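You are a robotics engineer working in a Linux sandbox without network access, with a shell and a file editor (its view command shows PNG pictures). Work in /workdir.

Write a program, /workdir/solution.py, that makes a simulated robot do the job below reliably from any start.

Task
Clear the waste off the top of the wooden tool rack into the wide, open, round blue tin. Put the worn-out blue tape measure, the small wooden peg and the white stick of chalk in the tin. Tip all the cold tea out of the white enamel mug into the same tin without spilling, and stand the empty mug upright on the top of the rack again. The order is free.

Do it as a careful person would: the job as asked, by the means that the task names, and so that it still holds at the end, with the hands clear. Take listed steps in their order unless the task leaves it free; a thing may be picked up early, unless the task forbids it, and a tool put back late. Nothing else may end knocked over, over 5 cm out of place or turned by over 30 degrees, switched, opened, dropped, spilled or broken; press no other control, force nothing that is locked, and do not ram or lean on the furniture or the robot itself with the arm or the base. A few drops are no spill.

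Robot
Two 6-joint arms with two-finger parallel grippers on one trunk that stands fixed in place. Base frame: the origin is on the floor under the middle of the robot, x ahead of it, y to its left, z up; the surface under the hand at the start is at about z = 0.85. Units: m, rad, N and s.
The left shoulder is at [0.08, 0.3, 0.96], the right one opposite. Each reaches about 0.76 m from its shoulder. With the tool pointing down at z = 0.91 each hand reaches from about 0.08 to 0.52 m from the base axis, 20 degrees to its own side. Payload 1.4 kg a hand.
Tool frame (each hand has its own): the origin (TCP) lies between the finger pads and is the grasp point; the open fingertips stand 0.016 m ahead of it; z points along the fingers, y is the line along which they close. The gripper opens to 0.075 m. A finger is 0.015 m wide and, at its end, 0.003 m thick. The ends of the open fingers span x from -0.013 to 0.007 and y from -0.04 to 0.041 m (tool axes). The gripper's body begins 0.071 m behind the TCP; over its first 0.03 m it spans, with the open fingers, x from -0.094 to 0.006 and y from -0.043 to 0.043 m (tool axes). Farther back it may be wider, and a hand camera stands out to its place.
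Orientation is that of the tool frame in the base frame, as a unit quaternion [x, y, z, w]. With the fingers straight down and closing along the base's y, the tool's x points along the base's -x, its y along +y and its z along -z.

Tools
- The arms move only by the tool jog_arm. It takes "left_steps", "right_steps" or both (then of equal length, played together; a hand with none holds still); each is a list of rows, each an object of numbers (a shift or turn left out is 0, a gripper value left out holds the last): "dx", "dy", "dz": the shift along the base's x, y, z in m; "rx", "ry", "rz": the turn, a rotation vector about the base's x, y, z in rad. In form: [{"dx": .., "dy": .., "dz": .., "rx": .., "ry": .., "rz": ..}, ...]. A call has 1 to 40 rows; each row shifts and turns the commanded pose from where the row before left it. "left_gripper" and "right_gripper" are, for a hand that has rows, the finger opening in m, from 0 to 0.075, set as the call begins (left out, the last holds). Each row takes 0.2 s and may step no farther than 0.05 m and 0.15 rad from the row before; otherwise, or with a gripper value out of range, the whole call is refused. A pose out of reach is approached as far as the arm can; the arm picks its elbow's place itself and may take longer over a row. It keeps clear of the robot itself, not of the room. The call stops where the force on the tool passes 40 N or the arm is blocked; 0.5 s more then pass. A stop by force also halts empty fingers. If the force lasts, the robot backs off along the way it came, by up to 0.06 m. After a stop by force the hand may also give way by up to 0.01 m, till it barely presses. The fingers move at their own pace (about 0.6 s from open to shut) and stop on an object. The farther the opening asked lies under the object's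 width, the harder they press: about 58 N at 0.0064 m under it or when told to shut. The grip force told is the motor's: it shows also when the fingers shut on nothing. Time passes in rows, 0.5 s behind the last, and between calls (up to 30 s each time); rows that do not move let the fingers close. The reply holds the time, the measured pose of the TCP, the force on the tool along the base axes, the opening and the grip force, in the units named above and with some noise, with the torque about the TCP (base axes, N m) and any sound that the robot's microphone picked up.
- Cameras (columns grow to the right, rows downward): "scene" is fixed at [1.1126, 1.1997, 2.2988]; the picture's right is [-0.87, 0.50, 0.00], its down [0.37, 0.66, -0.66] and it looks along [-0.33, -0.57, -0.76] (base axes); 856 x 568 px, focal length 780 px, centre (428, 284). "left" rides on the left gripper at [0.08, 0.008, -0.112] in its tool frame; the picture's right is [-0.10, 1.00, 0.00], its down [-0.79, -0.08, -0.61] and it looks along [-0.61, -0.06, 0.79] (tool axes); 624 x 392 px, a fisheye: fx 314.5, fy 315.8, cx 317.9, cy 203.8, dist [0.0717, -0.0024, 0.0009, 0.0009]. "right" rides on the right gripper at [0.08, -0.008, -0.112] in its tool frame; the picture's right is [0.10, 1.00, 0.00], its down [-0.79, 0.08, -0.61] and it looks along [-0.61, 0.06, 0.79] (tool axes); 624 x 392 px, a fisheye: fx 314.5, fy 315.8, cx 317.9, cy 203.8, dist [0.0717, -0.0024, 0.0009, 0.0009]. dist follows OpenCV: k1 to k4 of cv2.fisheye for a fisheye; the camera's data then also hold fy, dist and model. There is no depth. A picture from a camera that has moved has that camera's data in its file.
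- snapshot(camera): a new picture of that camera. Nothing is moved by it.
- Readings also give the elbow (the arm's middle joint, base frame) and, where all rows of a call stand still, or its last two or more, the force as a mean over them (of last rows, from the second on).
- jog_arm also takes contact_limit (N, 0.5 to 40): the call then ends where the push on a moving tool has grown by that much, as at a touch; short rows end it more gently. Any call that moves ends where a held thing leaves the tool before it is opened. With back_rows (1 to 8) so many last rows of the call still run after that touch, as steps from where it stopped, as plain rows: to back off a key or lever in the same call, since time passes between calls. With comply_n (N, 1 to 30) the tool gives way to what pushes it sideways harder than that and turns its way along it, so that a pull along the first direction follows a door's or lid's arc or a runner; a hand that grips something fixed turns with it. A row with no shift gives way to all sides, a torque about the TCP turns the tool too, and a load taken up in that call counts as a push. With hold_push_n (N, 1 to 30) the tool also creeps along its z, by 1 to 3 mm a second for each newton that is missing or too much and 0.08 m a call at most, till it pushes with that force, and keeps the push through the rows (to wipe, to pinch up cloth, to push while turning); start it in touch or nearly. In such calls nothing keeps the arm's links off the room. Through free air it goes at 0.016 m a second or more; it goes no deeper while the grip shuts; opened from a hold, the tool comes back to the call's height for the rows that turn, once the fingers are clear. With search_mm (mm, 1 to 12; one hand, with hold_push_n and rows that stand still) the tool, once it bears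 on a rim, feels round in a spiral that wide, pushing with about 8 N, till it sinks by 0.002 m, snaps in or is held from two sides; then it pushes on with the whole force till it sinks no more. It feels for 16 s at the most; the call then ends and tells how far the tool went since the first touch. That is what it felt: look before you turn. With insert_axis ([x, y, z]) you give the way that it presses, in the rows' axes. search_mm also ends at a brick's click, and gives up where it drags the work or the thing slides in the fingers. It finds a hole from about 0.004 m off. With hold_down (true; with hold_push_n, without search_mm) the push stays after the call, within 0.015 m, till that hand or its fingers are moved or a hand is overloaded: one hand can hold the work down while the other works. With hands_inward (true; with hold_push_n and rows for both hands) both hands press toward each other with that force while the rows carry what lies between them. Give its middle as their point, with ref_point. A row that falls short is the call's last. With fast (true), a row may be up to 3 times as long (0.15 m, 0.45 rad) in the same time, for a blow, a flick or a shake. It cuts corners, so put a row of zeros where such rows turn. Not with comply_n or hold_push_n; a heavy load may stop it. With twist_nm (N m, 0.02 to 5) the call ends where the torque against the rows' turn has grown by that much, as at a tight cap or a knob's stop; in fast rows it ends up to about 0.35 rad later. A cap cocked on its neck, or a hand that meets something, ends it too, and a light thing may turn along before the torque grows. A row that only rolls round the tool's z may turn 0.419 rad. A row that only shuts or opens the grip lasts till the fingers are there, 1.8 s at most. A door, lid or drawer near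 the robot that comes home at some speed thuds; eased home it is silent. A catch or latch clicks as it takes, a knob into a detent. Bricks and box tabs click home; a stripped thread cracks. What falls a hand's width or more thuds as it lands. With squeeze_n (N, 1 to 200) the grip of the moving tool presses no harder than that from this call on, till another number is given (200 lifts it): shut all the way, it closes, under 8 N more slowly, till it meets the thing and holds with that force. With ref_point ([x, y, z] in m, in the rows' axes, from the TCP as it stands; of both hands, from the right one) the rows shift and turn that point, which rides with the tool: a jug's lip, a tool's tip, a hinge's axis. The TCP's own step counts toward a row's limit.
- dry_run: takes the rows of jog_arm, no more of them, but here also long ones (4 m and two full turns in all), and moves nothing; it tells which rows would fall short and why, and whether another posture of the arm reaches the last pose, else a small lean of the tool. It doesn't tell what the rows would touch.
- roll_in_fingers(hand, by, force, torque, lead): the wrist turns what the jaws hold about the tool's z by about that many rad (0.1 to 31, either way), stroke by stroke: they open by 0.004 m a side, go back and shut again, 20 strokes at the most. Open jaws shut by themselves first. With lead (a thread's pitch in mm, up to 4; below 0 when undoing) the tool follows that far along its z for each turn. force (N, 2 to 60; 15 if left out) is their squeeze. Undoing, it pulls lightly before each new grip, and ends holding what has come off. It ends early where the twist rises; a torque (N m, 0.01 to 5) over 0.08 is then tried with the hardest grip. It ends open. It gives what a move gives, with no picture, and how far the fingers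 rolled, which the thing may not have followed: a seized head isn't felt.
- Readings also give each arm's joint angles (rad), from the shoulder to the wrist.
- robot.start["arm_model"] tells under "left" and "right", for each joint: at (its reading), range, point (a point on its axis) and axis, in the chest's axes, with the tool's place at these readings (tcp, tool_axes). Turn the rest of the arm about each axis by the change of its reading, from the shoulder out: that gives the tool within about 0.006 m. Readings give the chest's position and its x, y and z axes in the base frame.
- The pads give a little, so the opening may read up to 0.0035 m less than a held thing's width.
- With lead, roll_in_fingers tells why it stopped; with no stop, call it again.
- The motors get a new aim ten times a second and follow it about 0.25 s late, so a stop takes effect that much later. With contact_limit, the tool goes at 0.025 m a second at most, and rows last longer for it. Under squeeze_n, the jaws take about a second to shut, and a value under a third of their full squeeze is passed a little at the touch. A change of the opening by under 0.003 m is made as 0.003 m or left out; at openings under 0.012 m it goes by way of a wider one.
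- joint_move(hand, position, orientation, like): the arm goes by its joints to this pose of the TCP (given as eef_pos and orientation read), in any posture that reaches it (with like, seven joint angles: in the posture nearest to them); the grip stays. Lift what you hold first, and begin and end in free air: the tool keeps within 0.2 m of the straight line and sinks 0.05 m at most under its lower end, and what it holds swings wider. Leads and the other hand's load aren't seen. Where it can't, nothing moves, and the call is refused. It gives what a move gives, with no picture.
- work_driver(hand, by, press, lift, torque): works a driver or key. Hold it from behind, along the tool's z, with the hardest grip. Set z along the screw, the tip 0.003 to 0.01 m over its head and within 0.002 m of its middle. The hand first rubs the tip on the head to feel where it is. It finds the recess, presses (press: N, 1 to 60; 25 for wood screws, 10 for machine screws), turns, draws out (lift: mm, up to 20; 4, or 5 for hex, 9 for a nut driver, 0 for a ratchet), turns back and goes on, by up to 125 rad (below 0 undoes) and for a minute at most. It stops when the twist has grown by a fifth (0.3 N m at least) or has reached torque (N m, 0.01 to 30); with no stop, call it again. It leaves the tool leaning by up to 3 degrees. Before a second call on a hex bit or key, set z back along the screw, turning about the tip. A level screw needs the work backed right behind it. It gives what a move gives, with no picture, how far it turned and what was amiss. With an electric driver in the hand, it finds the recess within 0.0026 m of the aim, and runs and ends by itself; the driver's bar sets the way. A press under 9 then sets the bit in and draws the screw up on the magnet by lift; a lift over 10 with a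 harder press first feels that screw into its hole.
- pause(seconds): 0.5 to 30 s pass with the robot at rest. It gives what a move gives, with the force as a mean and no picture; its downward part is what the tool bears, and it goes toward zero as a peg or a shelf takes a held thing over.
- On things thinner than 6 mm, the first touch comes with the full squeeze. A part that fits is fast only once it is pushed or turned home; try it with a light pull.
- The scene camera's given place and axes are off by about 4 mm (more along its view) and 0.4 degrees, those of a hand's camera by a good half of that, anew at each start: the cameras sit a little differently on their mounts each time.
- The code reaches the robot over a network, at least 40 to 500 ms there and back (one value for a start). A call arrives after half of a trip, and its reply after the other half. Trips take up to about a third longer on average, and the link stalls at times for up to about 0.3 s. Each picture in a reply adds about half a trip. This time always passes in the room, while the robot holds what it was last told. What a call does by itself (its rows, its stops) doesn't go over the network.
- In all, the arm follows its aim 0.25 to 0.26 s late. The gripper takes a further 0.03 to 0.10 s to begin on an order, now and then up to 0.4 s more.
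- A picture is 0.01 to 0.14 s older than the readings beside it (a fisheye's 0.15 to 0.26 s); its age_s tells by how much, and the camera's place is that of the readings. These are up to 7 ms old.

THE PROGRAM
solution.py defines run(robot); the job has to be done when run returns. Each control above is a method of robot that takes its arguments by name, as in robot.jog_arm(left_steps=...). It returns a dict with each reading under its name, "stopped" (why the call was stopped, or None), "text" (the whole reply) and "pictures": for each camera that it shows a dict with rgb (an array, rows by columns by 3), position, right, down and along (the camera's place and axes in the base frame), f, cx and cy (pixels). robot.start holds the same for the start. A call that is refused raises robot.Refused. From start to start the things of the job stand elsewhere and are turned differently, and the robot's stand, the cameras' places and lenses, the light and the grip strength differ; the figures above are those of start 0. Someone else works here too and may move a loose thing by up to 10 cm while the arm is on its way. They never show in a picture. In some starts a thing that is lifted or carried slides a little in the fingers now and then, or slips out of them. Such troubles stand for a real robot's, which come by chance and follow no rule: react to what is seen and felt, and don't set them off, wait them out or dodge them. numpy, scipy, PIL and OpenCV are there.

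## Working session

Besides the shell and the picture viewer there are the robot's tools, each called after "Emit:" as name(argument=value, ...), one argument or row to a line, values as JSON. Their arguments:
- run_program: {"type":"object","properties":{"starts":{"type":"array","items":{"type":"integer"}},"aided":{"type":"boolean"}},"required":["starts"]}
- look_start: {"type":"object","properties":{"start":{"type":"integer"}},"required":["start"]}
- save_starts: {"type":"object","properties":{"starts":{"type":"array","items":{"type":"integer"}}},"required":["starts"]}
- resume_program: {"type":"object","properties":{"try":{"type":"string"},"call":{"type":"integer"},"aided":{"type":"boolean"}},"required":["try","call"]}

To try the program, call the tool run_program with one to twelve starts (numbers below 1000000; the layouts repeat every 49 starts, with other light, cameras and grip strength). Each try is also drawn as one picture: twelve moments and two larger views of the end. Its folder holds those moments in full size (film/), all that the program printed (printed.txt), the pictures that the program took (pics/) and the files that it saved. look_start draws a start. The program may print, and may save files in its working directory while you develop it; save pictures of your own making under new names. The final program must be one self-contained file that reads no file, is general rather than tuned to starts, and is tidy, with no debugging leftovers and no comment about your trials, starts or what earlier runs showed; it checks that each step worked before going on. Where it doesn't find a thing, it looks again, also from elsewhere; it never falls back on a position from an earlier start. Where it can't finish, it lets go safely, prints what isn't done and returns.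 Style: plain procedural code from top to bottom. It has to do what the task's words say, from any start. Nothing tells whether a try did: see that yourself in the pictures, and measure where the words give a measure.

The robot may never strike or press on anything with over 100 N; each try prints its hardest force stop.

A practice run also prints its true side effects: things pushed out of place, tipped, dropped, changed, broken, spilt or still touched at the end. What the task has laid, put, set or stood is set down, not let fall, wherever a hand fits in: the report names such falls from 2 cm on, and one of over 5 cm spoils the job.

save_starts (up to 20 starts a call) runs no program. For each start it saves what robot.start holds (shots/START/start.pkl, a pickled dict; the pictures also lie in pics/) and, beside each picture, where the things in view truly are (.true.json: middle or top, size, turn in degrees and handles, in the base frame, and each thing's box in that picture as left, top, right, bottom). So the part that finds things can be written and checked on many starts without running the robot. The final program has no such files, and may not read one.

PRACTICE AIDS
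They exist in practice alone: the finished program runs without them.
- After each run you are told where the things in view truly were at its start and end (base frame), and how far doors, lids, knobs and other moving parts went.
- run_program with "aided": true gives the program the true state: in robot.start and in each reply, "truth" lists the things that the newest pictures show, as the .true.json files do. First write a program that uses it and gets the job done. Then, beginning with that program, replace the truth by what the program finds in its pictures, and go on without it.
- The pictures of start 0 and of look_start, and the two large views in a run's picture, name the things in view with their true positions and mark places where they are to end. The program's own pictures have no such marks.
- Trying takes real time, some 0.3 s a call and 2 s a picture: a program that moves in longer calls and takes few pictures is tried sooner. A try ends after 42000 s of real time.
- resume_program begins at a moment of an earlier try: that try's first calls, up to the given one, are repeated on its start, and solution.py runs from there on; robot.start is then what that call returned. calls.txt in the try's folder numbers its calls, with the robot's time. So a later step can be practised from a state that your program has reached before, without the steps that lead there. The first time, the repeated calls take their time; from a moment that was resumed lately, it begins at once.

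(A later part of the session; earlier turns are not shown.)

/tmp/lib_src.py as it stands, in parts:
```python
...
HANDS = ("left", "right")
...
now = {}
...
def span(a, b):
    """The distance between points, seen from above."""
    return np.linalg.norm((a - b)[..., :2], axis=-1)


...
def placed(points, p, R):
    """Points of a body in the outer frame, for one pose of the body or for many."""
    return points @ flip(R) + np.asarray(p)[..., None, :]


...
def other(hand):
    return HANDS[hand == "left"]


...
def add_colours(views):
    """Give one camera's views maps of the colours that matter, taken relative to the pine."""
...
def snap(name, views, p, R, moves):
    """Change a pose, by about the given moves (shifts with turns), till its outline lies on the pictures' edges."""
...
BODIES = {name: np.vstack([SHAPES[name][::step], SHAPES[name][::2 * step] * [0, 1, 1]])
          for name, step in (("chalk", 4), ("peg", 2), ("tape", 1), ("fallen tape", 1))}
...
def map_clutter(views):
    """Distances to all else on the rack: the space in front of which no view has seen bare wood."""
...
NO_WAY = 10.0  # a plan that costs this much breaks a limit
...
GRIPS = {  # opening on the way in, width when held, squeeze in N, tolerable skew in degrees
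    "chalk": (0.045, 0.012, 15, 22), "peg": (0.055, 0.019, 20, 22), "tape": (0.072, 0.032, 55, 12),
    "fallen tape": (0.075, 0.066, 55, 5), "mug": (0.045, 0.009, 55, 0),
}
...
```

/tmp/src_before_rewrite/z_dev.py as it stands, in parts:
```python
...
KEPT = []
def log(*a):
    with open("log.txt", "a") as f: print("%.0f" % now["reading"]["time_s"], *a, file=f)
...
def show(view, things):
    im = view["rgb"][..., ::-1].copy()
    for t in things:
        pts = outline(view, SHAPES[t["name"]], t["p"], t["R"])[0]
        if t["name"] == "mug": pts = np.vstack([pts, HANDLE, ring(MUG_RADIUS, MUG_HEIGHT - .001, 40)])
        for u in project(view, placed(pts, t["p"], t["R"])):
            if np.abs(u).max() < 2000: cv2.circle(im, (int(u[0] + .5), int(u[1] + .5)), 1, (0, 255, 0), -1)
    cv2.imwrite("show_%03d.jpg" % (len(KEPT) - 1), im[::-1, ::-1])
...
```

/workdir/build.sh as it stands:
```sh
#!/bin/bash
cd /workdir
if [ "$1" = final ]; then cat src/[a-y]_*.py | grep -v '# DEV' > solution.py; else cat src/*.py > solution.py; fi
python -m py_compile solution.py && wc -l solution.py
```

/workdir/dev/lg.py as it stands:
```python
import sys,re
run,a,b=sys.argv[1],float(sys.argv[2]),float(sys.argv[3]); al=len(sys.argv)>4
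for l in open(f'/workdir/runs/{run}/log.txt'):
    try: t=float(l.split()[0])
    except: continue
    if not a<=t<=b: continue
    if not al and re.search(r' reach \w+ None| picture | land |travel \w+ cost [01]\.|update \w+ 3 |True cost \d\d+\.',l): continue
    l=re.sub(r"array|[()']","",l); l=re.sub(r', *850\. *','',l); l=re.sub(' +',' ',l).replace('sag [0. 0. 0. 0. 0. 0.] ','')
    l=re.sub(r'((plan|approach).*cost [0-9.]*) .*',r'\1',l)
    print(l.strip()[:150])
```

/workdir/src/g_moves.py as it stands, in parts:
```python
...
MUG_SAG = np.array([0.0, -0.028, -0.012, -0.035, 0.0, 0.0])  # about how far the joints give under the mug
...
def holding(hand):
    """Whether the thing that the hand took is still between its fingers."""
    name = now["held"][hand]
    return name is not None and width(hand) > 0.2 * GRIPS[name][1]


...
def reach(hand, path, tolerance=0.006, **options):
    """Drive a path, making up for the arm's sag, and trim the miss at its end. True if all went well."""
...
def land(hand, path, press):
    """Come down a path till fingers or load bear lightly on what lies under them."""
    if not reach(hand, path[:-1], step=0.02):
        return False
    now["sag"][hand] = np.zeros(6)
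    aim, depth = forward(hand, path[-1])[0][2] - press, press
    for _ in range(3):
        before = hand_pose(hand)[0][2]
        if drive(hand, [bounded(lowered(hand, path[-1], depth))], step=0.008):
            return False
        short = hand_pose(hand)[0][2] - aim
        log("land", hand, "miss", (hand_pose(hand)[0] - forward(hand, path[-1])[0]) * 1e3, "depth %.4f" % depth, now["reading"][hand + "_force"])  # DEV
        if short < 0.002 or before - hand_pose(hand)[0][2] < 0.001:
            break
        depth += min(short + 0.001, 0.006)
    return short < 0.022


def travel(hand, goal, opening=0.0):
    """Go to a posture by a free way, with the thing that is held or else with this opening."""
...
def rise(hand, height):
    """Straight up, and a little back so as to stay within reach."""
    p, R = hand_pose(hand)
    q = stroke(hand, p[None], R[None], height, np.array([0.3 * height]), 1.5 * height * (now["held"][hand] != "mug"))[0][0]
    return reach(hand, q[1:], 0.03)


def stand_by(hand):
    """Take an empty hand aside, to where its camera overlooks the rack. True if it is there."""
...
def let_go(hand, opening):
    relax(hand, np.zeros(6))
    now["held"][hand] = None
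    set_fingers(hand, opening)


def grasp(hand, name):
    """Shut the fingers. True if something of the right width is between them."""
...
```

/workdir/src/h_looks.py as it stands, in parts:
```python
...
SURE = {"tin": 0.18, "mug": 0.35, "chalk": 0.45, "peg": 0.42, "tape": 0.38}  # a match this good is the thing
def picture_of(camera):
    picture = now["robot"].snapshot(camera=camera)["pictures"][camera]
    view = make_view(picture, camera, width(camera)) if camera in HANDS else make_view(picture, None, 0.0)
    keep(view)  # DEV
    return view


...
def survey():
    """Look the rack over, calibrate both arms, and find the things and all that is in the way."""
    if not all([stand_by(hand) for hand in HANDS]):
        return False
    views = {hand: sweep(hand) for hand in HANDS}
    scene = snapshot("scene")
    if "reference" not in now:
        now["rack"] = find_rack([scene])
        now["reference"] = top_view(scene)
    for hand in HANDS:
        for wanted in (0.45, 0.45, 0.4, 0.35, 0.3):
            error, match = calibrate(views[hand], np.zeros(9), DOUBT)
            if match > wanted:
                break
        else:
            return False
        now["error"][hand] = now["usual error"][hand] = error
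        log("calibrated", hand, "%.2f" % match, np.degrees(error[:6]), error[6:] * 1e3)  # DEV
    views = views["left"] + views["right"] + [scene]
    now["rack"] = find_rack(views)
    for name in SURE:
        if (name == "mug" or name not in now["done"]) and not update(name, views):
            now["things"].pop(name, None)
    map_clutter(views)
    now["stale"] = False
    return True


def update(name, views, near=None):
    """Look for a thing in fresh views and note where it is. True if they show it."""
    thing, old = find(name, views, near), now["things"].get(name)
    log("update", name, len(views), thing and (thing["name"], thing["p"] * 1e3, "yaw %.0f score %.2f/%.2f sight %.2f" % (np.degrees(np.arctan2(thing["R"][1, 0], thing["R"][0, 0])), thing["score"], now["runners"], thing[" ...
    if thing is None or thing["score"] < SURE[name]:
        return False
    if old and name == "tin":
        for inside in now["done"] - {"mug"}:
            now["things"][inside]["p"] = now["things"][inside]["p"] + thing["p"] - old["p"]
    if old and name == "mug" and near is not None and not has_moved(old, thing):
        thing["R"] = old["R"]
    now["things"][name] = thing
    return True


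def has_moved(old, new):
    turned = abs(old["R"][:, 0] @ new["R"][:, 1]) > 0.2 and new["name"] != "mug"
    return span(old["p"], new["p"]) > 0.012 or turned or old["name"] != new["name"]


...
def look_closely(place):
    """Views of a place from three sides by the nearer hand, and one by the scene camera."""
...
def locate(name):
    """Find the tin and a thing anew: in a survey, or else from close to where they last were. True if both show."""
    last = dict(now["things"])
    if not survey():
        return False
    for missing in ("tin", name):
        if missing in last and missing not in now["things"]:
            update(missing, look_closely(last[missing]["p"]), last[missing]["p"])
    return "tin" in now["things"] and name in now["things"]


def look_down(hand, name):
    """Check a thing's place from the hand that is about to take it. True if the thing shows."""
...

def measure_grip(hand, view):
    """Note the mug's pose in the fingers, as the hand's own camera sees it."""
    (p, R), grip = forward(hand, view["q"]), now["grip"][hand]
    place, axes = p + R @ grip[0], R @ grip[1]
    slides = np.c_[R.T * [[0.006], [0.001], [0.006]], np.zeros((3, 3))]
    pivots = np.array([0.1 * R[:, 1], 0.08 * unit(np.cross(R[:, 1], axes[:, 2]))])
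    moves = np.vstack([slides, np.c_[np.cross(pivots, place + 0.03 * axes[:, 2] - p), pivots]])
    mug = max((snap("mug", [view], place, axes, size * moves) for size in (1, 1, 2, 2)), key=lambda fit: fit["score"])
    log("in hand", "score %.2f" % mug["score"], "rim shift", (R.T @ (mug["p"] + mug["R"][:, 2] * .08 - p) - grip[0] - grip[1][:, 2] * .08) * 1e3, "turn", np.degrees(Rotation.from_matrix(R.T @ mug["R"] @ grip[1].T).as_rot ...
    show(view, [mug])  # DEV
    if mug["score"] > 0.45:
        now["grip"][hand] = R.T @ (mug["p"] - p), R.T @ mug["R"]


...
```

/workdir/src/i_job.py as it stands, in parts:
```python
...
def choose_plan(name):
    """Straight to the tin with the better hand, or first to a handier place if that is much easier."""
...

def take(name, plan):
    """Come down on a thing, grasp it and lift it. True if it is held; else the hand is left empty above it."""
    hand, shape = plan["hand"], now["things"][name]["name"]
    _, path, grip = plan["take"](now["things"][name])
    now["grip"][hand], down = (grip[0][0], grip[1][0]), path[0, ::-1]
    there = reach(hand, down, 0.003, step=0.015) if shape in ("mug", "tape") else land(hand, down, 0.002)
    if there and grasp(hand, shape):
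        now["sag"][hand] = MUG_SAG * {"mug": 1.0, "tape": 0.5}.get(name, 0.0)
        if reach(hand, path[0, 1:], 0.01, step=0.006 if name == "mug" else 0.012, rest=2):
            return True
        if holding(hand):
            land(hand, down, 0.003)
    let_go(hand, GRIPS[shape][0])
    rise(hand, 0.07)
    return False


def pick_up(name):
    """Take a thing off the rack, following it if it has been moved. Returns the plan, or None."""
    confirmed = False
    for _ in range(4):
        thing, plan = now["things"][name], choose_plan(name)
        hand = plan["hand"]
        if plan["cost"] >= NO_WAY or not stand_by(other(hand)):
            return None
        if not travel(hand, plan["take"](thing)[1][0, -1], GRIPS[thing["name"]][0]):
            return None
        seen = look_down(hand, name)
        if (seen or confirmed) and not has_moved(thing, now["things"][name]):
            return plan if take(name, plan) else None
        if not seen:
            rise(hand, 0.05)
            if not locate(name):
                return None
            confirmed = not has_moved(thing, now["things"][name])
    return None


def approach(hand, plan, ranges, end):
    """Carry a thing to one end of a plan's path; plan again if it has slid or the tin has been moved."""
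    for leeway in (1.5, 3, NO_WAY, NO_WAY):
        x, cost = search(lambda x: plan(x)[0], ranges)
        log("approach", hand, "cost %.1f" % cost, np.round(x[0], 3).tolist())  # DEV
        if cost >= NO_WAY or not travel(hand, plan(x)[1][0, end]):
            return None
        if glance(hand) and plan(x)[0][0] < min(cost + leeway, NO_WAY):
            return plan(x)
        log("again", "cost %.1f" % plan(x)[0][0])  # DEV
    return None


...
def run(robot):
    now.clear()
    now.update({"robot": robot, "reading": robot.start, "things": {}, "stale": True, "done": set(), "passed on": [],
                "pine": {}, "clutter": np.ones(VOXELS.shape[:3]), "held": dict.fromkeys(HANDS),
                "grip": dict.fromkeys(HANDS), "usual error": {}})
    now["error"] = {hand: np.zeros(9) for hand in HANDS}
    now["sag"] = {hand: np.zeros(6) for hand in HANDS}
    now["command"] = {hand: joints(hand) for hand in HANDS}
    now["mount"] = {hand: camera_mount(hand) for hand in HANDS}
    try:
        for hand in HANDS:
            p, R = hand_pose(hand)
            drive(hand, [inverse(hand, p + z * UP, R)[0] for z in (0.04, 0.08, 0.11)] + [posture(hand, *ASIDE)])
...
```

```bash
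cd /workdir && python - <<'E'
def sub(p, old, new):
    s=open(p).read(); assert s.count(old)==1,(p,old,s.count(old)); open(p,'w').write(s.replace(old,new))
p='src/h_looks.py'
sub(p,'''    mug = max((snap("mug", [view], place, axes, size * moves) for size in (1, 1, 2, 2)), key=lambda fit: fit["score"])
''','''    before = placed(BODIES["mug"], place, axes)

    def merit(fit):
        return fit["score"] - 20 * np.linalg.norm(placed(BODIES["mug"], fit["p"], fit["R"]) - before, axis=1).mean()

    mug = max((snap("mug", [view], place, axes, size * moves) for size in (0.3, 1, 1, 2)), key=merit)
''')
sub(p,'''    """Look the rack over, calibrate both arms, and find the things and all that is in the way."""
    if not all([stand_by(hand) for hand in HANDS]):
        return False
''','''    """Look the rack over, calibrate both arms, and find the things and all that is in the way. Returns the views."""
    if not all([stand_by(hand) for hand in HANDS]):
        return None
''')
sub(p,'''        else:
            return False
        now["error"][hand] = now''','''        else:
            return None
        now["error"][hand] = now''')
sub(p,'''    now["stale"] = False
    return True
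''','''    now["stale"] = False
    return views
''')
sub(p,'''    if thing is None or thing["score"] < SURE[name]:
        return False
    if old and name == "tin":
''','''    if thing is None or thing["score"] < SURE[name]:
        now["guess"][name] = thing
        return False
    if old and name == "tin":
        if near is not None and not has_moved(old, thing):
            return True
''')
sub(p,'''    """Find the tin and a thing anew: in a survey, or else from close to where they last were. True if both show."""
    last = dict(now["things"])
    if not survey():
        return False
    for missing in ("tin", name):
        if missing in last and missing not in now["things"]:
            update(missing, look_closely(last[missing]["p"]), last[missing]["p"])
''','''    """Find the tin and a thing anew, in a survey or else from close to their likeliest places. True if both show."""
    last, views = dict(now["things"]), survey()
    if views is None:
        return False
    for missing in ("tin", name):
        for hint in (last.get(missing), now["guess"].get(missing)):
            if hint and missing not in now["things"] and update(missing, look_closely(hint["p"]), hint["p"]):
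                map_clutter(views)
''')
sub(p,'''def measure_grip(hand, view):''','''def still_there(hand, name):
    """Whether the hand's camera still shows a thing where the fingers are going for it."""
    view, thing = add_colours([picture_of(hand)])[0], now["things"][name]
    fit = snap(thing["name"], [view], thing["p"], thing["R"], np.diag([0.004, 0.004, 0.002, 0, 0, 0]))
    log("still", name, "score %.2f sight %.2f" % (fit["score"], fit["sight"]), (fit["p"] - thing["p"]) * 1e3)  # DEV
    show(view, [fit])  # DEV
    KEPT[-1]["error"] = now["error"][hand]  # DEV
    return fit["score"] > 0.6 * SURE[name] and span(fit["p"], thing["p"]) < 0.015


def measure_grip(hand, view):''')
p='src/g_moves.py'
sub(p,'return short < 0.022','return short < 0.03')
p='src/i_job.py'
s=open(p).read()
a=s.index('def take(name, plan):'); b=s.index('def approach(')
s=s[:a]+'''def come_down(hand, name, down, watchful):
    """Lower the open fingers round a thing, with a look just above it and one at the end. Else back up again."""
    upright = now["things"][name]["name"] in ("mug", "tape")
    above = 1 if now["things"][name]["name"] == "tape" else 2
    there = reach(hand, down[:above + 1], 0.008, step=0.015, rest=2) and (not watchful or still_there(hand, name))
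    if there:
        there = reach(hand, down[above:], 0.003, step=0.015) if upright else land(hand, down[above:], 0.002)
    if there and (not watchful or still_there(hand, name)):
        return True
    reach(hand, down[2::-1], 0.03, step=0.015)
    return False


def lift(hand, name, up):
    """Grasp a thing and lift it. True if it is held; else the hand is left empty above it."""
    shape = now["things"][name]["name"]
    if grasp(hand, shape):
        now["sag"][hand] = MUG_SAG * {"mug": 1.0, "tape": 0.5}.get(name, 0.0)
        if reach(hand, up[1:], 0.01, step=0.006 if name == "mug" else 0.012, rest=2):
            return True
        if holding(hand):
            land(hand, up[::-1], 0.003)
    let_go(hand, GRIPS[shape][0])
    rise(hand, 0.07)
    return False


def pick_up(name):
    """Take a thing off the rack, following it if it has been moved. Returns the plan, or None."""
    confirmed = False  # whether a survey has just shown the thing where the hand's camera doubted it
    for _ in range(5):
        thing, plan = now["things"][name], choose_plan(name)
        hand = plan["hand"]
        if plan["cost"] >= NO_WAY or not stand_by(other(hand)):
            return None
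        if not travel(hand, plan["take"](thing)[1][0, -1], GRIPS[thing["name"]][0]):
            return None
        seen = look_down(hand, name)
        if has_moved(thing, now["things"][name]):
            continue
        _, path, grip = plan["take"](now["things"][name])
        now["grip"][hand] = grip[0][0], grip[1][0]
        if (seen or confirmed) and come_down(hand, name, path[0, ::-1], not confirmed):
            return plan if lift(hand, name, path[0]) else None
        rise(hand, 0.05)
        if not locate(name):
            return None
        confirmed = not has_moved(thing, now["things"][name])
    return None


'''+s[b:]
s=s.replace('"grip": dict.fromkeys(HANDS), "usual error": {}})','"grip": dict.fromkeys(HANDS), "usual error": {}, "guess": {}})')
open(p,'w').write(s)
E
./build.sh
```

```text
1381 solution.py
```

```bash
cd /workdir && sed -i 's/    reach(hand, down\[2::-1\], 0.03, step=0.015)/    reach(hand, down[above::-1], 0.03, step=0.015)/' src/i_job.py && ./build.sh
```

```text
1381 solution.py
```

Emit:
run_program(
  starts=[160,163,164,167,170,171],
)

```text
start 160: the program ran to its end; ended at 346 s after 151 calls; force stops 0; side effects: none; picture: runs/019_start160/film.png
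truly, at the start (base frame, m): tape measure middle [0.466, -0.317, 0.883], turned 125.0 degrees; biscuit tin middle [0.602, -0.094, 0.892], turned 9.0 degrees; chalk stick middle [0.464, 0.326, 0.856], turned 173.0 degrees; beech peg middle [0.41, 0.481, 0.859], turned 81.0 degrees; enamel mug middle [0.597, 0.404, 0.89], turned -166.0 degrees; tool rack top top [0.65, 0.05, 0.85], turned -90.0 degrees; crane pendant in button middle [0.46, -0.444, 0.909], slid to -0.0 (shut 0.0, open 0.004); crane pendant out button middle [0.512, -0.441, 0.909], slid to -0.0 (shut 0.0, open 0.004); crane pendant middle [0.546, -0.44, 0.875], turned -88.0 degrees; crane pendant down button middle [0.564, -0.439, 0.909], slid to -0.0 (shut 0.0, open 0.004); wood stain tin middle [0.62, -0.315, 0.912], turned -90.0 degrees; crane pendant stop switch middle [0.678, -0.435, 0.915], turned to 0.0 degrees (shut 0.0, open 90.0); wood screw box middle [0.48, 0.1, 0.525], turned -91.0 degrees; spirit level middle [0.78, 0.1, 0.876], turned 88.0 degrees; wood screw box middle [0.494, 0.25, 0.455], turned -90.0 degrees
truly, at the end (base frame, m): tape measure middle [0.561, -0.077, 0.887], turned -160.0 degrees; biscuit tin middle [0.601, -0.094, 0.892], turned 9.0 degrees; enamel mug middle [0.574, 0.405, 0.89], turned -177.0 degrees; tool rack top top [0.65, 0.05, 0.85], turned -90.0 degrees; crane pendant in button middle [0.46, -0.444, 0.909], slid to -0.0 (shut 0.0, open 0.004); crane pendant out button middle [0.512, -0.441, 0.909], slid to -0.0 (shut 0.0, open 0.004); crane pendant down button middle [0.564, -0.439, 0.909], slid to -0.0 (shut 0.0, open 0.004); crane pendant middle [0.546, -0.44, 0.875], turned -88.0 degrees; crane pendant up button middle [0.616, -0.437, 0.909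], slid to -0.0 (shut 0.0, open 0.004); wood stain tin middle [0.62, -0.315, 0.912], turned -90.0 degrees; crane pendant stop switch middle [0.678, -0.435, 0.915], turned to 0.0 degrees (shut 0.0, open 90.0)
truly, parts that move: crane pendant in button slides from 0 (shut) to 4 (open) mm: -0 at the start, -0 to -0 on the way, -0 at the end; crane pendant out button slides from 0 (shut) to 4 (open) mm: -0 at the start, -0 to -0 on the way, -0 at the end; crane pendant down button slides from 0 (shut) to 4 (open) mm: -0 at the start, -0 to -0 on the way, -0 at the end; crane pendant stop switch turns from 0 (shut) to 90 (open) degrees: 0 at the start, 0 to 0 on the way, 0 at the end; crane pendant up button slides from 0 (shut) to 4 (open) mm: -0 at the start, -0 to -0 on the way, -0 at the end

start 163: the program ran to its end; ended at 848 s after 354 calls; force stops 0; side effects: dirty mug tipped; spilled 123 ml or g; dirty mug was dropped, not set down; something was spilt; picture: runs/019_start163/film.png
truly, at the start (base frame, m): tape measure middle [0.586, -0.324, 0.883], turned -52.0 degrees; biscuit tin middle [0.581, -0.127, 0.892], turned -170.0 degrees; chalk stick middle [0.595, 0.038, 0.856], turned 156.0 degrees; beech peg middle [0.481, 0.264, 0.859], turned -125.0 degrees; enamel mug middle [0.607, 0.149, 0.89], turned 108.0 degrees; tool rack top top [0.7, -0.2, 0.85], turned -90.0 degrees; wood stain tin middle [0.621, -0.49, 0.912], turned -90.0 degrees; crane pendant in button middle [0.514, -0.69, 0.909], slid to -0.0 (shut 0.0, open 0.004); wood screw box middle [0.53, -0.15, 0.525], turned -91.0 degrees; crane pendant out button middle [0.566, -0.69, 0.909], slid to -0.0 (shut 0.0, open 0.004); wood stain tin middle [0.82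, 0.37, 0.912], turned -60.0 degrees; crane pendant middle [0.6, -0.69, 0.875], turned -90.0 degrees; crane pendant down button middle [0.618, -0.69, 0.909], slid to -0.0 (shut 0.0, open 0.004)
truly, at the end (base frame, m): tape measure middle [0.549, -0.106, 0.887], turned 4.0 degrees; biscuit tin middle [0.581, -0.128, 0.892], turned -170.0 degrees; chalk stick middle [0.57, -0.151, 0.86], turned -156.0 degrees; beech peg middle [0.622, -0.105, 0.863], turned 113.0 degrees; enamel mug middle [0.472, 0.052, 0.884], turned 124.0 degrees; tool rack top top [0.7, -0.2, 0.85], turned -90.0 degrees; wood stain tin middle [0.621, -0.49, 0.912], turned -90.0 degrees; crane pendant in button middle [0.514, -0.69, 0.909], slid to -0.0 (shut 0.0, open 0.004); crane pendant out button middle [0.566, -0.69, 0.909], slid to -0.0 (shut 0.0, open 0.004)
truly, parts that move: crane pendant in button slides from 0 (shut) to 4 (open) mm: -0 at the start, -0 to -0 on the way, -0 at the end; crane pendant out button slides from 0 (shut) to 4 (open) mm: -0 at the start, -0 to -0 on the way, -0 at the end; crane pendant down button slides from 0 (shut) to 4 (open) mm: -0 at the start, -0 to -0 on the way, -0 at the end; crane pendant up button slides from 0 (shut) to 4 (open) mm: -0 at the start, -0 to -0 on the way, -0 at the end; crane pendant stop switch turns from 0 (shut) to 90 (open) degrees: 0 at the start, 0 to 0 on the way, 0 at the end
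Not done: the mug is not emptied and stood back

start 164: the program ran to its end; ended at 563 s after 224 calls; force stops 0; side effects: none; picture: runs/019_start164/film.png
truly, at the start (base frame, m): tape measure middle [0.64, -0.385, 0.883], turned -20.0 degrees; biscuit tin middle [0.554, -0.198, 0.892], turned 28.0 degrees; chalk stick middle [0.541, -0.002, 0.856], turned -65.0 degrees; beech peg middle [0.525, 0.107, 0.859], turned -70.0 degrees; enamel mug middle [0.73, 0.229, 0.89], turned -15.0 degrees; tool rack top top [0.7, -0.15, 0.85], turned -90.0 degrees; crane pendant in button middle [0.514, -0.64, 0.909], slid to -0.0 (shut 0.0, open 0.004); wood stain tin middle [0.67, -0.514, 0.912], turned -90.0 degrees; crane pendant out button middle [0.566, -0.64, 0.909], slid to -0.0 (shut 0.0, open 0.004); wood stain tin middle [0.82, 0.42, 0.912], turned -60.0 degrees
truly, at the end (base frame, m): tape measure middle [0.567, -0.232, 0.887], turned 8.0 degrees; biscuit tin middle [0.554, -0.198, 0.892], turned 28.0 degrees; chalk stick middle [0.519, -0.185, 0.86], turned -142.0 degrees; beech peg middle [0.554, -0.147, 0.863], turned -24.0 degrees; enamel mug middle [0.507, 0.002, 0.89], turned -14.0 degrees; tool rack top top [0.7, -0.15, 0.85], turned -90.0 degrees; crane pendant in button middle [0.514, -0.64, 0.909], slid to -0.0 (shut 0.0, open 0.004); crane pendant out button middle [0.566, -0.64, 0.909], slid to -0.0 (shut 0.0, open 0.004); wood stain tin middle [0.67, -0.514, 0.912], turned -90.0 degrees; crane pendant down button middle [0.618, -0.64, 0.909], slid to -0.0 (shut 0.0, open 0.004)
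truly, parts that move: crane pendant in button slides from 0 (shut) to 4 (open) mm: -0 at the start, -0 to -0 on the way, -0 at the end; crane pendant out button slides from 0 (shut) to 4 (open) mm: -0 at the start, -0 to -0 on the way, -0 at the end; crane pendant down button slides from 0 (shut) to 4 (open) mm: -0 at the start, -0 to -0 on the way, -0 at the end; crane pendant up button slides from 0 (shut) to 4 (open) mm: -0 at the start, -0 to -0 on the way, -0 at the end; crane pendant stop switch turns from 0 (shut) to 90 (open) degrees: 0 at the start, 0 to 0 on the way, 0 at the end

start 167: the program ran to its end; ended at 305 s after 145 calls; force stops 0; side effects: none; picture: runs/019_start167/film.png
truly, at the start (base frame, m): tape measure middle [0.593, -0.169, 0.883], turned -180.0 degrees; biscuit tin middle [0.494, 0.067, 0.892], turned 96.0 degrees; chalk stick middle [0.446, 0.26, 0.856], turned 110.0 degrees; beech peg middle [0.485, 0.42, 0.859], turned -64.0 degrees; enamel mug middle [0.736, 0.287, 0.89], turned 157.0 degrees; tool rack top top [0.65, -0.1, 0.85], turned -90.0 degrees; wood stain tin middle [0.62, -0.351, 0.912], turned -90.0 degrees; crane pendant in button middle [0.464, -0.59, 0.909], slid to -0.0 (shut 0.0, open 0.004); crane pendant out button middle [0.516, -0.59, 0.909], slid to -0.0 (shut 0.0, open 0.004); crane pendant middle [0.55, -0.59, 0.875], turned -90.0 degrees; crane pendant down button middle [0.568, -0.59, 0.909], slid to -0.0 (shut 0.0, open 0.004); crane pendant up button middle [0.62, -0.59, 0.909], slid to -0.0 (shut 0.0, open 0.004); crane pendant stop switch middle [0.682, -0.59, 0.915], turned to 0.0 degrees (shut 0.0, open 90.0); wood stain tin middle [0.77, 0.47, 0.912], turned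 -60.0 degrees
truly, at the end (base frame, m): tape measure middle [0.472, 0.081, 0.887], turned -133.0 degrees; biscuit tin middle [0.494, 0.067, 0.892], turned 96.0 degrees; enamel mug middle [0.56, 0.292, 0.89], turned 178.0 degrees; tool rack top top [0.65, -0.1, 0.85], turned -90.0 degrees; crane pendant in button middle [0.464, -0.59, 0.909], slid to -0.0 (shut 0.0, open 0.004); crane pendant out button middle [0.516, -0.59, 0.909], slid to -0.0 (shut 0.0, open 0.004); crane pendant down button middle [0.568, -0.59, 0.909], slid to -0.0 (shut 0.0, open 0.004); wood stain tin middle [0.62, -0.351, 0.912], turned -90.0 degrees; crane pendant middle [0.55, -0.59, 0.875], turned -90.0 degrees; crane pendant up button middle [0.62, -0.59, 0.909], slid to -0.0 (shut 0.0, open 0.004)
truly, parts that move: crane pendant in button slides from 0 (shut) to 4 (open) mm: -0 at the start, -0 to -0 on the way, -0 at the end; crane pendant out button slides from 0 (shut) to 4 (open) mm: -0 at the start, -0 to -0 on the way, -0 at the end; crane pendant down button slides from 0 (shut) to 4 (open) mm: -0 at the start, -0 to -0 on the way, -0 at the end; crane pendant up button slides from 0 (shut) to 4 (open) mm: -0 at the start, -0 to -0 on the way, -0 at the end; crane pendant stop switch turns from 0 (shut) to 90 (open) degrees: 0 at the start, 0 to 0 on the way, 0 at the end

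start 170: the program ran to its end; ended at 358 s after 154 calls; force stops 0; side effects: none; picture: runs/019_start170/film.png
truly, at the start (base frame, m): tape measure middle [0.499, -0.216, 0.883], turned 53.0 degrees; biscuit tin middle [0.554, -0.017, 0.892], turned -37.0 degrees; chalk stick middle [0.452, 0.237, 0.856], turned 101.0 degrees; beech peg middle [0.566, 0.317, 0.859], turned -95.0 degrees; enamel mug middle [0.689, 0.301, 0.89], turned -135.0 degrees; tool rack top top [0.7, -0.1, 0.85], turned -90.0 degrees; wood stain tin middle [0.627, -0.39, 0.912], turned -90.0 degrees; crane pendant in button middle [0.514, -0.59, 0.909], slid to -0.0 (shut 0.0, open 0.004); crane pendant out button middle [0.566, -0.59, 0.909], slid to -0.0 (shut 0.0, open 0.004); crane pendant middle [0.6, -0.59, 0.875], turned -90.0 degrees; crane pendant down button middle [0.618, -0.59, 0.909], slid to -0.0 (shut 0.0, open 0.004); crane pendant up button middle [0.67, -0.59, 0.909], slid to -0.0 (shut 0.0, open 0.004); crane pendant stop switch middle [0.732, -0.59, 0.915], turned to 0.0 degrees (shut 0.0, open 90.0)
truly, at the end (base frame, m): tape measure middle [0.529, -0.043, 0.887], turned 13.0 degrees; biscuit tin middle [0.554, -0.017, 0.892], turned -37.0 degrees; enamel mug middle [0.569, 0.305, 0.89], turned -151.0 degrees; tool rack top top [0.7, -0.1, 0.85], turned -90.0 degrees; crane pendant in button middle [0.514, -0.59, 0.909], slid to -0.0 (shut 0.0, open 0.004); crane pendant out button middle [0.566, -0.59, 0.909], slid to -0.0 (shut 0.0, open 0.004); wood stain tin middle [0.627, -0.39, 0.912], turned -90.0 degrees; crane pendant down button middle [0.618, -0.59, 0.909], slid to -0.0 (shut 0.0, open 0.004); crane pendant middle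 [0.6, -0.59, 0.875], turned -90.0 degrees
truly, parts that move: crane pendant in button slides from 0 (shut) to 4 (open) mm: -0 at the start, -0 to -0 on the way, -0 at the end; crane pendant out button slides from 0 (shut) to 4 (open) mm: -0 at the start, -0 to -0 on the way, -0 at the end; crane pendant down button slides from 0 (shut) to 4 (open) mm: -0 at the start, -0 to -0 on the way, -0 at the end; crane pendant up button slides from 0 (shut) to 4 (open) mm: -0 at the start, -0 to -0 on the way, -0 at the end; crane pendant stop switch turns from 0 (shut) to 90 (open) degrees: 0 at the start, 0 to 0 on the way, 0 at the end

start 171: the program ran to its end; ended at 354 s after 149 calls; force stops 0; side effects: none; picture: runs/019_start171/film.png
truly, at the start (base frame, m): tape measure middle [0.48, -0.317, 0.883], turned -139.0 degrees; biscuit tin middle [0.454, -0.045, 0.892], turned 89.0 degrees; chalk stick middle [0.435, 0.154, 0.856], turned -155.0 degrees; beech peg middle [0.473, 0.368, 0.859], turned 167.0 degrees; enamel mug middle [0.564, 0.269, 0.89], turned 28.0 degrees; tool rack top top [0.65, -0.15, 0.85], turned -90.0 degrees; crane pendant in button middle [0.464, -0.64, 0.909], slid to -0.0 (shut 0.0, open 0.004); crane pendant out button middle [0.516, -0.64, 0.909], slid to -0.0 (shut 0.0, open 0.004); wood stain tin middle [0.563, -0.44, 0.912], turned -90.0 degrees; crane pendant middle [0.55, -0.64, 0.875], turned -90.0 degrees; crane pendant down button middle [0.568, -0.64, 0.909], slid to -0.0 (shut 0.0, open 0.004); crane pendant up button middle [0.62, -0.64, 0.909], slid to -0.0 (shut 0.0, open 0.004); crane pendant stop switch middle [0.682, -0.64, 0.915], turned to 0.0 degrees (shut 0.0, open 90.0); wood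 stain tin middle [0.77, 0.42, 0.912], turned -60.0 degrees
truly, at the end (base frame, m): tape measure middle [0.492, -0.02, 0.887], turned 99.0 degrees; biscuit tin middle [0.456, -0.046, 0.892], turned 91.0 degrees; chalk stick middle [0.411, -0.046, 0.86], turned 134.0 degrees; beech peg middle [0.439, -0.089, 0.863], turned -172.0 degrees; enamel mug middle [0.566, 0.261, 0.89], turned -11.0 degrees; tool rack top top [0.65, -0.15, 0.85], turned -90.0 degrees; wood stain tin middle [0.563, -0.44, 0.912], turned -90.0 degrees; crane pendant in button middle [0.464, -0.64, 0.909], slid to -0.0 (shut 0.0, open 0.004); crane pendant out button middle [0.516, -0.64, 0.909], slid to -0.0 (shut 0.0, open 0.004); crane pendant down button middle [0.568, -0.64, 0.909], slid to -0.0 (shut 0.0, open 0.004); crane pendant middle [0.55, -0.64, 0.875], turned -90.0 degrees; crane pendant up button middle [0.62, -0.64, 0.909], slid to -0.0 (shut 0.0, open 0.004)
truly, parts that move: crane pendant in button slides from 0 (shut) to 4 (open) mm: -0 at the start, -0 to -0 on the way, -0 at the end; crane pendant out button slides from 0 (shut) to 4 (open) mm: -0 at the start, -0 to -0 on the way, -0 at the end; crane pendant down button slides from 0 (shut) to 4 (open) mm: -0 at the start, -0 to -0 on the way, -0 at the end; crane pendant up button slides from 0 (shut) to 4 (open) mm: -0 at the start, -0 to -0 on the way, -0 at the end; crane pendant stop switch turns from 0 (shut) to 90 (open) degrees: 0 at the start, 0 to 0 on the way, 0 at the end
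```

```bash
cd /workdir; python dev/lg.py 019_start163 150 330 a | grep -vE "picture|local" | cut -c1-150
```

```text
150 reach left None miss [-0.2 -1.1 -2.9] sag [ 0. -0. -0. -0. 0. 0.] w 0.0191
150 approach left cost 2.0
150 travel left cost 1.3
157 reach left None miss [1.5 0.6 5.2] sag [ 0. -0. -0. -0. 0. 0.] w 0.0191
157 glance mug 0.22, [-0.3, -0.6, 0. ]
157 glance tape 0.18, [0.8, 1.8, 0. ]
157 update tin 3 tin, [ 583.1, -127.8], yaw 0 score 0.44/0.00 sight 1.03
164 reach left None miss [0.8 0.8 5. ] sag [ 0. -0. -0. -0. 0. 0.] w 0.0191
166 land left miss [ 2.1 -1.4 6.4] depth 0.0040 [-3.6, 2.8, 0.5]
167 land left miss [ 4.3 -3. 6.9] depth 0.0100 [0.0, 0.3, 3.6]
171 reach left None miss [ 2.3 0. -13.9] w 0.0370
171 glance mug 0.21, [-0.3, -0.7, 0. ]
171 glance tape 0.18, [-46.1, 101.9, 0. ]
171 update tin 3 tin, [ 583.3, -128.4], yaw 0 score 0.44/0.00 sight 0.97
171 ===== peg True 171.1
171 plan left mug None cost 1.8
171 plan right mug None cost 1.8
171 travel left cost 0.8
183 reach left None miss [ 1. -3.6 -5.5] w 0.0449
183 rim score 0.70 [ 1. -2.1 -1. ] along 2.4
186 reach left None miss [ 0.9 -0.2 0.2] sag [ 3.3 11.2 7.1 -11.3 -2.8 -3.8] w 0.0449
186 still mug score 0.93 sight 0.61 [ 4.1 -3.6 -2.3]
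188 reach left None miss [ 1.2 -0.1 -0.6] sag [ 3.3 11.2 7.1 -11.3 -2.8 -3.8] w 0.0449
188 still mug score 0.89 sight 0.67 [ 2.3 -2.9 -0.6]
190 grasp left mug w 0.0084 52.7 None
196 reach left None miss [-0.1 0.5 0.2] sag [ -1.5 -38.9 -17.3 -36.1 -3.4 -1.5] w 0.0084
196 in hand score 0.87 rim shift [ 0.5 -1.2 2.9] turn [-1.1 -2.5 1.4] up [-1.3 8.4 56.4]
196 approach left cost 1.7
196 travel left cost 1.1
202 reach left stopped in row 6 left hand: the held thing left the tool; the commanded pose is now the measured one miss [104.8 212.7 27.8] sag [ -1.5
206 reach left None miss [ 2.6 -3. -5.4] w 0.0447
206 ===== mug False 205.7
206 travel left cost 1.4
210 reach left None miss [ 1.7 1.3 -0.1] w 0.0746
252 calibrated left 0.61 [-0.2 -0.1 -0. -0.3 0.7 1.1] [ 0.1 -4.7 1.5]
252 calibrated right 0.63 [ 0.2 0. -0. 2.1 -1.1 3.4] [ 9.5 -0.9 -1.8]
252 update tin 11 tin, [ 582.3, -130.1], yaw 0 score 0.82/0.06 sight 3.64
252 update mug 11 mug, [482. , 44.7], yaw -116 score 0.27/0.09 sight 3.34
252 update tape 11 tape, [ 588.9, -326.9], yaw 128 score 0.60/0.27 sight 3.49
252 travel left cost 1.4
271 reach left None miss [-1. 4.5 4.8] w 0.0750
271 travel left cost 0.4
276 reach left None miss [ 0.5 -3. -4.2] w 0.0750
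276 travel left cost 0.4
281 reach left None miss [-4.1 -2.6 2.5] w 0.0750
281 travel left cost 1.0
287 reach left None miss [ 0.1 -1.5 0.9] w 0.0750
287 update mug 4 mug, [480.5, 45.8], yaw 156 score 0.42/0.03 sight 2.56
287 plan left mug None cost 1.7
287 plan right mug None cost 0.6
287 travel right cost 1.7
298 reach right None miss [ 0.9 -6.4 1.5] w 0.0451
298 rim score 0.13 [13. 4.9 3.2] along 10.1
300 reach right None miss [ 2.7 -1.4 -7.2] w 0.0451
300 travel right cost 1.7
305 reach right None miss [ 1.3 -3.2 0.3] w 0.0750
```

```bash
cd /workdir && grep -h " still " runs/019_*/log.txt | awk '{print $3,$5,$7}' | sort | awk '{a[$1]=a[$1]" "$2"/"$3} END{for(k in a) print k,a[k]}'; python dev/lg.py 019_start164 50 600 | grep -vE "local|glance|plan|tea |calibrated|update \w+ 11" | cut -c1-110
```

```text
tape  0.57/0.94 0.61/0.96 0.62/1.00 0.67/0.85 0.68/0.88 0.68/1.00 0.68/1.00 0.71/1.00 0.73/1.00 0.76/1.00 0.76/1.00 0.79/1.00
chalk  0.73/0.96 0.82/1.00 0.84/1.00 0.84/1.00 0.86/1.00 0.86/1.00 0.86/1.00 0.86/1.00 0.86/1.00 0.86/1.00 0.87/1.00 0.87/1.00
peg  0.11/1.00 0.43/1.00 0.52/1.00 0.60/1.00 0.61/1.00 0.62/1.00 0.62/1.00 0.62/1.00 0.65/1.00 0.66/1.00 0.67/1.00 0.67/1.00 0.70/1.00 0.73/1.00 0.77/1.00
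mug  0.68/0.79 0.76/0.71 0.78/0.65 0.80/0.69 0.80/0.75 0.87/0.79 0.88/0.69 0.89/0.67 0.92/0.69 0.92/0.69 0.93/0.61 0.95/0.73 1.23/0.62 1.55/0.63
89 update chalk 1 chalk, [537.4, -5.5], yaw 115 score 0.86/0.42 sight 1.00
93 still chalk score 0.86 sight 1.00 [ 0.9 0.7 -1.5]
98 still chalk score 0.86 sight 1.00 [ 2.1 0.3 -1.5]
103 grasp right chalk w 0.0108 18.3 None
106 approach right cost 0.2
131 ===== chalk True 130.7
145 update peg 1 peg, [522.5, 101.9], yaw 109 score 0.68/0.31 sight 1.00
149 still peg score 0.11 sight 1.00 [8.2 5.1 3.9]
233 update peg 1 peg, [598.4, 150.4], yaw 135 score 0.69/0.28 sight 1.00
237 still peg score 0.67 sight 1.00 [ 4.2 -3.1 -4. ]
243 still peg score 0.65 sight 1.00 [ 0.3 -0.5 0.1]
248 grasp left peg w 0.0190 16.2 None
252 approach left cost 1.9
271 ===== peg False 271.1
285 update peg 1 peg, [495.8, -17. ], yaw 149 score 0.65/0.32 sight 1.00
289 still peg score 0.61 sight 1.00 [0.4 0.5 0.5]
294 still peg score 0.62 sight 1.00 [ 4.7 -1.6 -2.1]
300 grasp right peg w 0.0188 16.1 None
303 approach right cost 0.5
325 ===== peg True 324.6
344 rim score 0.74 [-6.7 -3.4 0.7] along -6.2
347 still mug score 0.78 sight 0.65 [10.8 2.2 -2.2]
350 still mug score 0.88 sight 0.69 [ 4.5 2.5 -0.8]
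353 grasp left mug w 0.0087 56.0 None
358 in hand score 0.82 rim shift [ 0.2 -2.3 5. ] turn [ 0.4 1.4 -0.4] up [-1.9 6.6 56.6]
358 approach left cost 0.3
366 in hand score 1.05 rim shift [ 0.1 -1.6 -0.9] turn [-0.4 -0.8 0.4] up [ 0.3 -0. 57. ]
380 ===== mug False 380.3
396 rim score 0.85 [-6.7 3.8 3.9] along -6.8
400 still mug score 1.55 sight 0.63 [ 0.2 -0.1 0.2]
403 still mug score 0.95 sight 0.73 [0.6 0.6 0.3]
406 grasp right mug w 0.0093 55.8 None
411 in hand score 0.90 rim shift [-3.7 0.6 15.5] turn [ 0.1 1.4 -0. ] up [-2.1 6.8 56.6]
411 approach right cost 0.5
421 in hand score 0.85 rim shift [5.3 0.7 1.5] turn [-0.2 3.7 0.4] up [-3.8 20.6 53. ]
456 in hand score 0.83 rim shift [0.8 0.4 3.8] turn [ 0.1 0.2 -0.2] up [-10.2 19. 52.8]
456 approach right cost 0.0
465 in hand score 0.75 rim shift [-3.5 0.4 5.4] turn [ 0.4 -0.1 -0.6] up [-1.9 1.2 57. ]
508 update mug 4 mug, [490.5, 0.2], yaw -16 score 1.08/0.06 sight 2.63
508 ===== mug True 507.5
516 update tape 1 tape, [ 641.2, -385.5], yaw 160 score 0.72/0.26 sight 1.00
520 still tape score 0.73 sight 1.00 [-0.2 -1.2 -0.6]
525 still tape score 0.68 sight 1.00 [-3.3 1.5 3.8]
528 grasp right tape w 0.0317 55.9 None
533 approach right cost 1.2
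554 ===== tape True 554.2
563 cpu 139.412741593
```

```bash
cd /workdir && grep -E "plan \w+ mug|left the tool" runs/019_start163/log.txt | head -4 | cut -c1-260; grep -E "plan \w+ mug|left the tool|grasp \w+ mug" runs/013_start107/log.txt runs/012_start107/log.txt runs/011_start107/log.txt | cut -c1-200 | head -24; awk '$2>180 && $2<207' runs/019_start163/calls.txt; ls runs/019_start163/show*; grep -l "left the tool" runs/*/log.txt
```

```text
171 plan left mug None cost 1.8 [-0.726, 1.054, -0.118, 0.01, 0.003, 0.039, 0.308, 1.014, 2.024, -0.037, 0.017, 0.031, -0.01, 0.173, 0.121, 0.128]
171 plan right mug None cost 1.8 [0.642, 1.15, 0.659, 0.006, 0.056, 0.098, -0.512, -0.369, 2.05, -0.001, -0.002, 0.004, -0.002, 0.164, 0.118, 0.121]
202 reach left stopped in row 6 (left hand): the held thing left the tool; the commanded pose is now the measured one miss [104.8 212.7  27.8] sag [ -1.5 -38.9 -17.3 -36.1  -3.4  -1.5] w 0.0000
287 plan left mug None cost 1.7 [0.27, 1.024, -0.663, 0.009, 0.002, 0.165, 0.105, 0.883, 2.062, -0.042, 0.021, 0.034, -0.019, 0.177, 0.123, 0.132]
runs/013_start107/log.txt:204 plan left mug None cost 5.5 [-0.183, 1.176, -0.688, 0.009, 0.0, 0.436, -0.213, 0.442, 2.01, -0.063, 0.01, 0.011, 0.005, 0.176, 0.131, 0.132]
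runs/013_start107/log.txt:204 plan left mug right cost 0.5 [0.231, 0.991, 0.911, 0.009, 0.006, 0.11, -1.0, 0.056, 0.0]
runs/013_start107/log.txt:228 grasp left mug w 0.0108 55.6 None
runs/013_start107/log.txt:232 reach left stopped in row 13 (left hand): the held thing left the tool; the commanded pose is now the measured one miss [1.4 1.7 3.2] sag [  0. -28. -12. -35.   0.   0.] 
runs/012_start107/log.txt:259 plan left mug None cost 25.1 [0.08, 1.266, 0.635, 0.007, 0.018, -0.111, -0.291, -0.64, 2.039, -0.015, 0.07, 0.032, 0.067, 0.152, 0.091, 0.073]
runs/012_start107/log.txt:259 plan left mug right cost 0.5 [0.251, 0.992, 0.451, 0.009, 0.006, 0.121, -1.0, 0.054, 0.0]
runs/012_start107/log.txt:283 grasp left mug w 0.0090 55.7 None
runs/012_start107/log.txt:341 plan left mug None cost 5.7 [0.066, 1.207, -0.561, 0.01, 0.001, 0.084, -0.029, 0.658, 2.051, -0.056, 0.021, 0.028, -0.009, 0.176, 0.124, 0.136]
runs/012_start107/log.txt:341 plan left mug right cost 0.6 [0.273, 1.013, 0.254, 0.008, 0.015, 0.025, -1.0, 0.054, 0.0]
runs/012_start107/log.txt:371 grasp left mug w 0.0102 55.8 None
runs/012_start107/log.txt:431 plan left mug None cost 5.9 [0.004, 1.209, -0.509, 0.008, 0.001, 0.257, -0.213, 0.366, 2.037, -0.058, 0.015, 0.008, 0.002, 0.179, 0.136, 0.143]
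runs/012_start107/log.txt:431 plan left mug right cost 0.7 [0.251, 1.051, 0.645, 0.007, 0.023, 0.085, -1.0, 0.053, 0.0]
runs/012_start107/log.txt:462 grasp left mug w 0.0105 55.7 None
runs/012_start107/log.txt:521 plan left mug None cost 6.0 [0.136, 1.216, -0.748, 0.008, 0.015, 0.164, -0.177, 0.441, 2.069, -0.05, 0.026, -0.01, -0.042, 0.178, 0.142, 0.143]
runs/012_start107/log.txt:521 plan left mug right cost 1.1 [0.253, 1.109, 0.74, 0.005, 0.022, 0.027, -1.0, 0.057, 0.0]
runs/012_start107/log.txt:552 grasp left mug w 0.0078 56.3 None
runs/012_start107/log.txt:658 plan left mug None cost 26.7 [0.334, 1.29, 0.684, 0.007, 0.001, -0.07, -0.51, -0.731, 1.982, -0.02, 0.069, 0.022, 0.062, 0.151, 0.09, 0.099]
runs/012_start107/log.txt:658 plan left mug right cost 0.4 [0.094, 0.866, 0.414, 0.009, 0.0, 0.041, -1.0, 0.056, 0.0]
runs/012_start107/log.txt:680 grasp left mug w 0.0084 55.7 None
runs/012_start107/log.txt:706 plan left mug None cost 6.1 [0.339, 1.185, 0.957, 0.006, 0.023, -0.196, 0.168, -0.445, 2.055, -0.043, 0.049, 0.041, 0.032, 0.18, 0.138, 0.135]
runs/012_start107/log.txt:706 plan right mug None cost 23.4 [1.022, 1.121, -0.485, -0.008, 0.06, 0.163, -0.325, 0.643, 2.066, -0.006, -0.049, 0.039, 0.0, 0.195, 0.133, 0.163]
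runs/012_start107/log.txt:720 grasp left mug w 0.0081 56.4 None
runs/011_start107/log.txt:264 plan left mug True cost 17.7 [-0.118, 1.226, 0.389, 0.005, 0.002, -0.085, -0.421, -0.608, 1.899, -0.023, 0.07, 0.029, 0.066, 0.15, 0.094, 0.07]
runs/011_start107/log.txt:264 plan right mug True cost 57.4 [-0.213, 1.249, -0.572, -0.008, 0.044, -0.209, 0.364, 0.741, 2.036, -0.027, -0.019, 0.005, -0.013, 0.183, 0.133, 0.12]
77 182.6 s jog_arm
78 182.7 s snapshot
79 185.1 s jog_arm
80 186.2 s jog_arm
81 186.3 s snapshot
82 187.7 s jog_arm
83 187.8 s snapshot
84 189.4 s jog_arm
85 190.4 s jog_arm
86 195.0 s jog_arm
87 196.4 s jog_arm
88 196.4 s snapshot
89 201.9 s jog_arm
90 202.7 s jog_arm
91 204.1 s jog_arm
92 205.7 s jog_arm
runs/019_start163/show_011.jpg
runs/019_start163/show_012.jpg
runs/019_start163/show_013.jpg
runs/019_start163/show_020.jpg
runs/019_start163/show_021.jpg
runs/019_start163/show_022.jpg
runs/019_start163/show_029.jpg
runs/019_start163/show_030.jpg
runs/019_start163/show_031.jpg
runs/019_start163/show_032.jpg
runs/019_start163/show_048.jpg
runs/019_start163/show_060.jpg
runs/019_start163/show_095.jpg
runs/019_start163/show_096.jpg
runs/019_start163/show_097.jpg
runs/019_start163/show_115.jpg
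runs/011_start98/log.txt
runs/013_start107/log.txt
runs/013_start98/log.txt
runs/019_start163/log.txt
```

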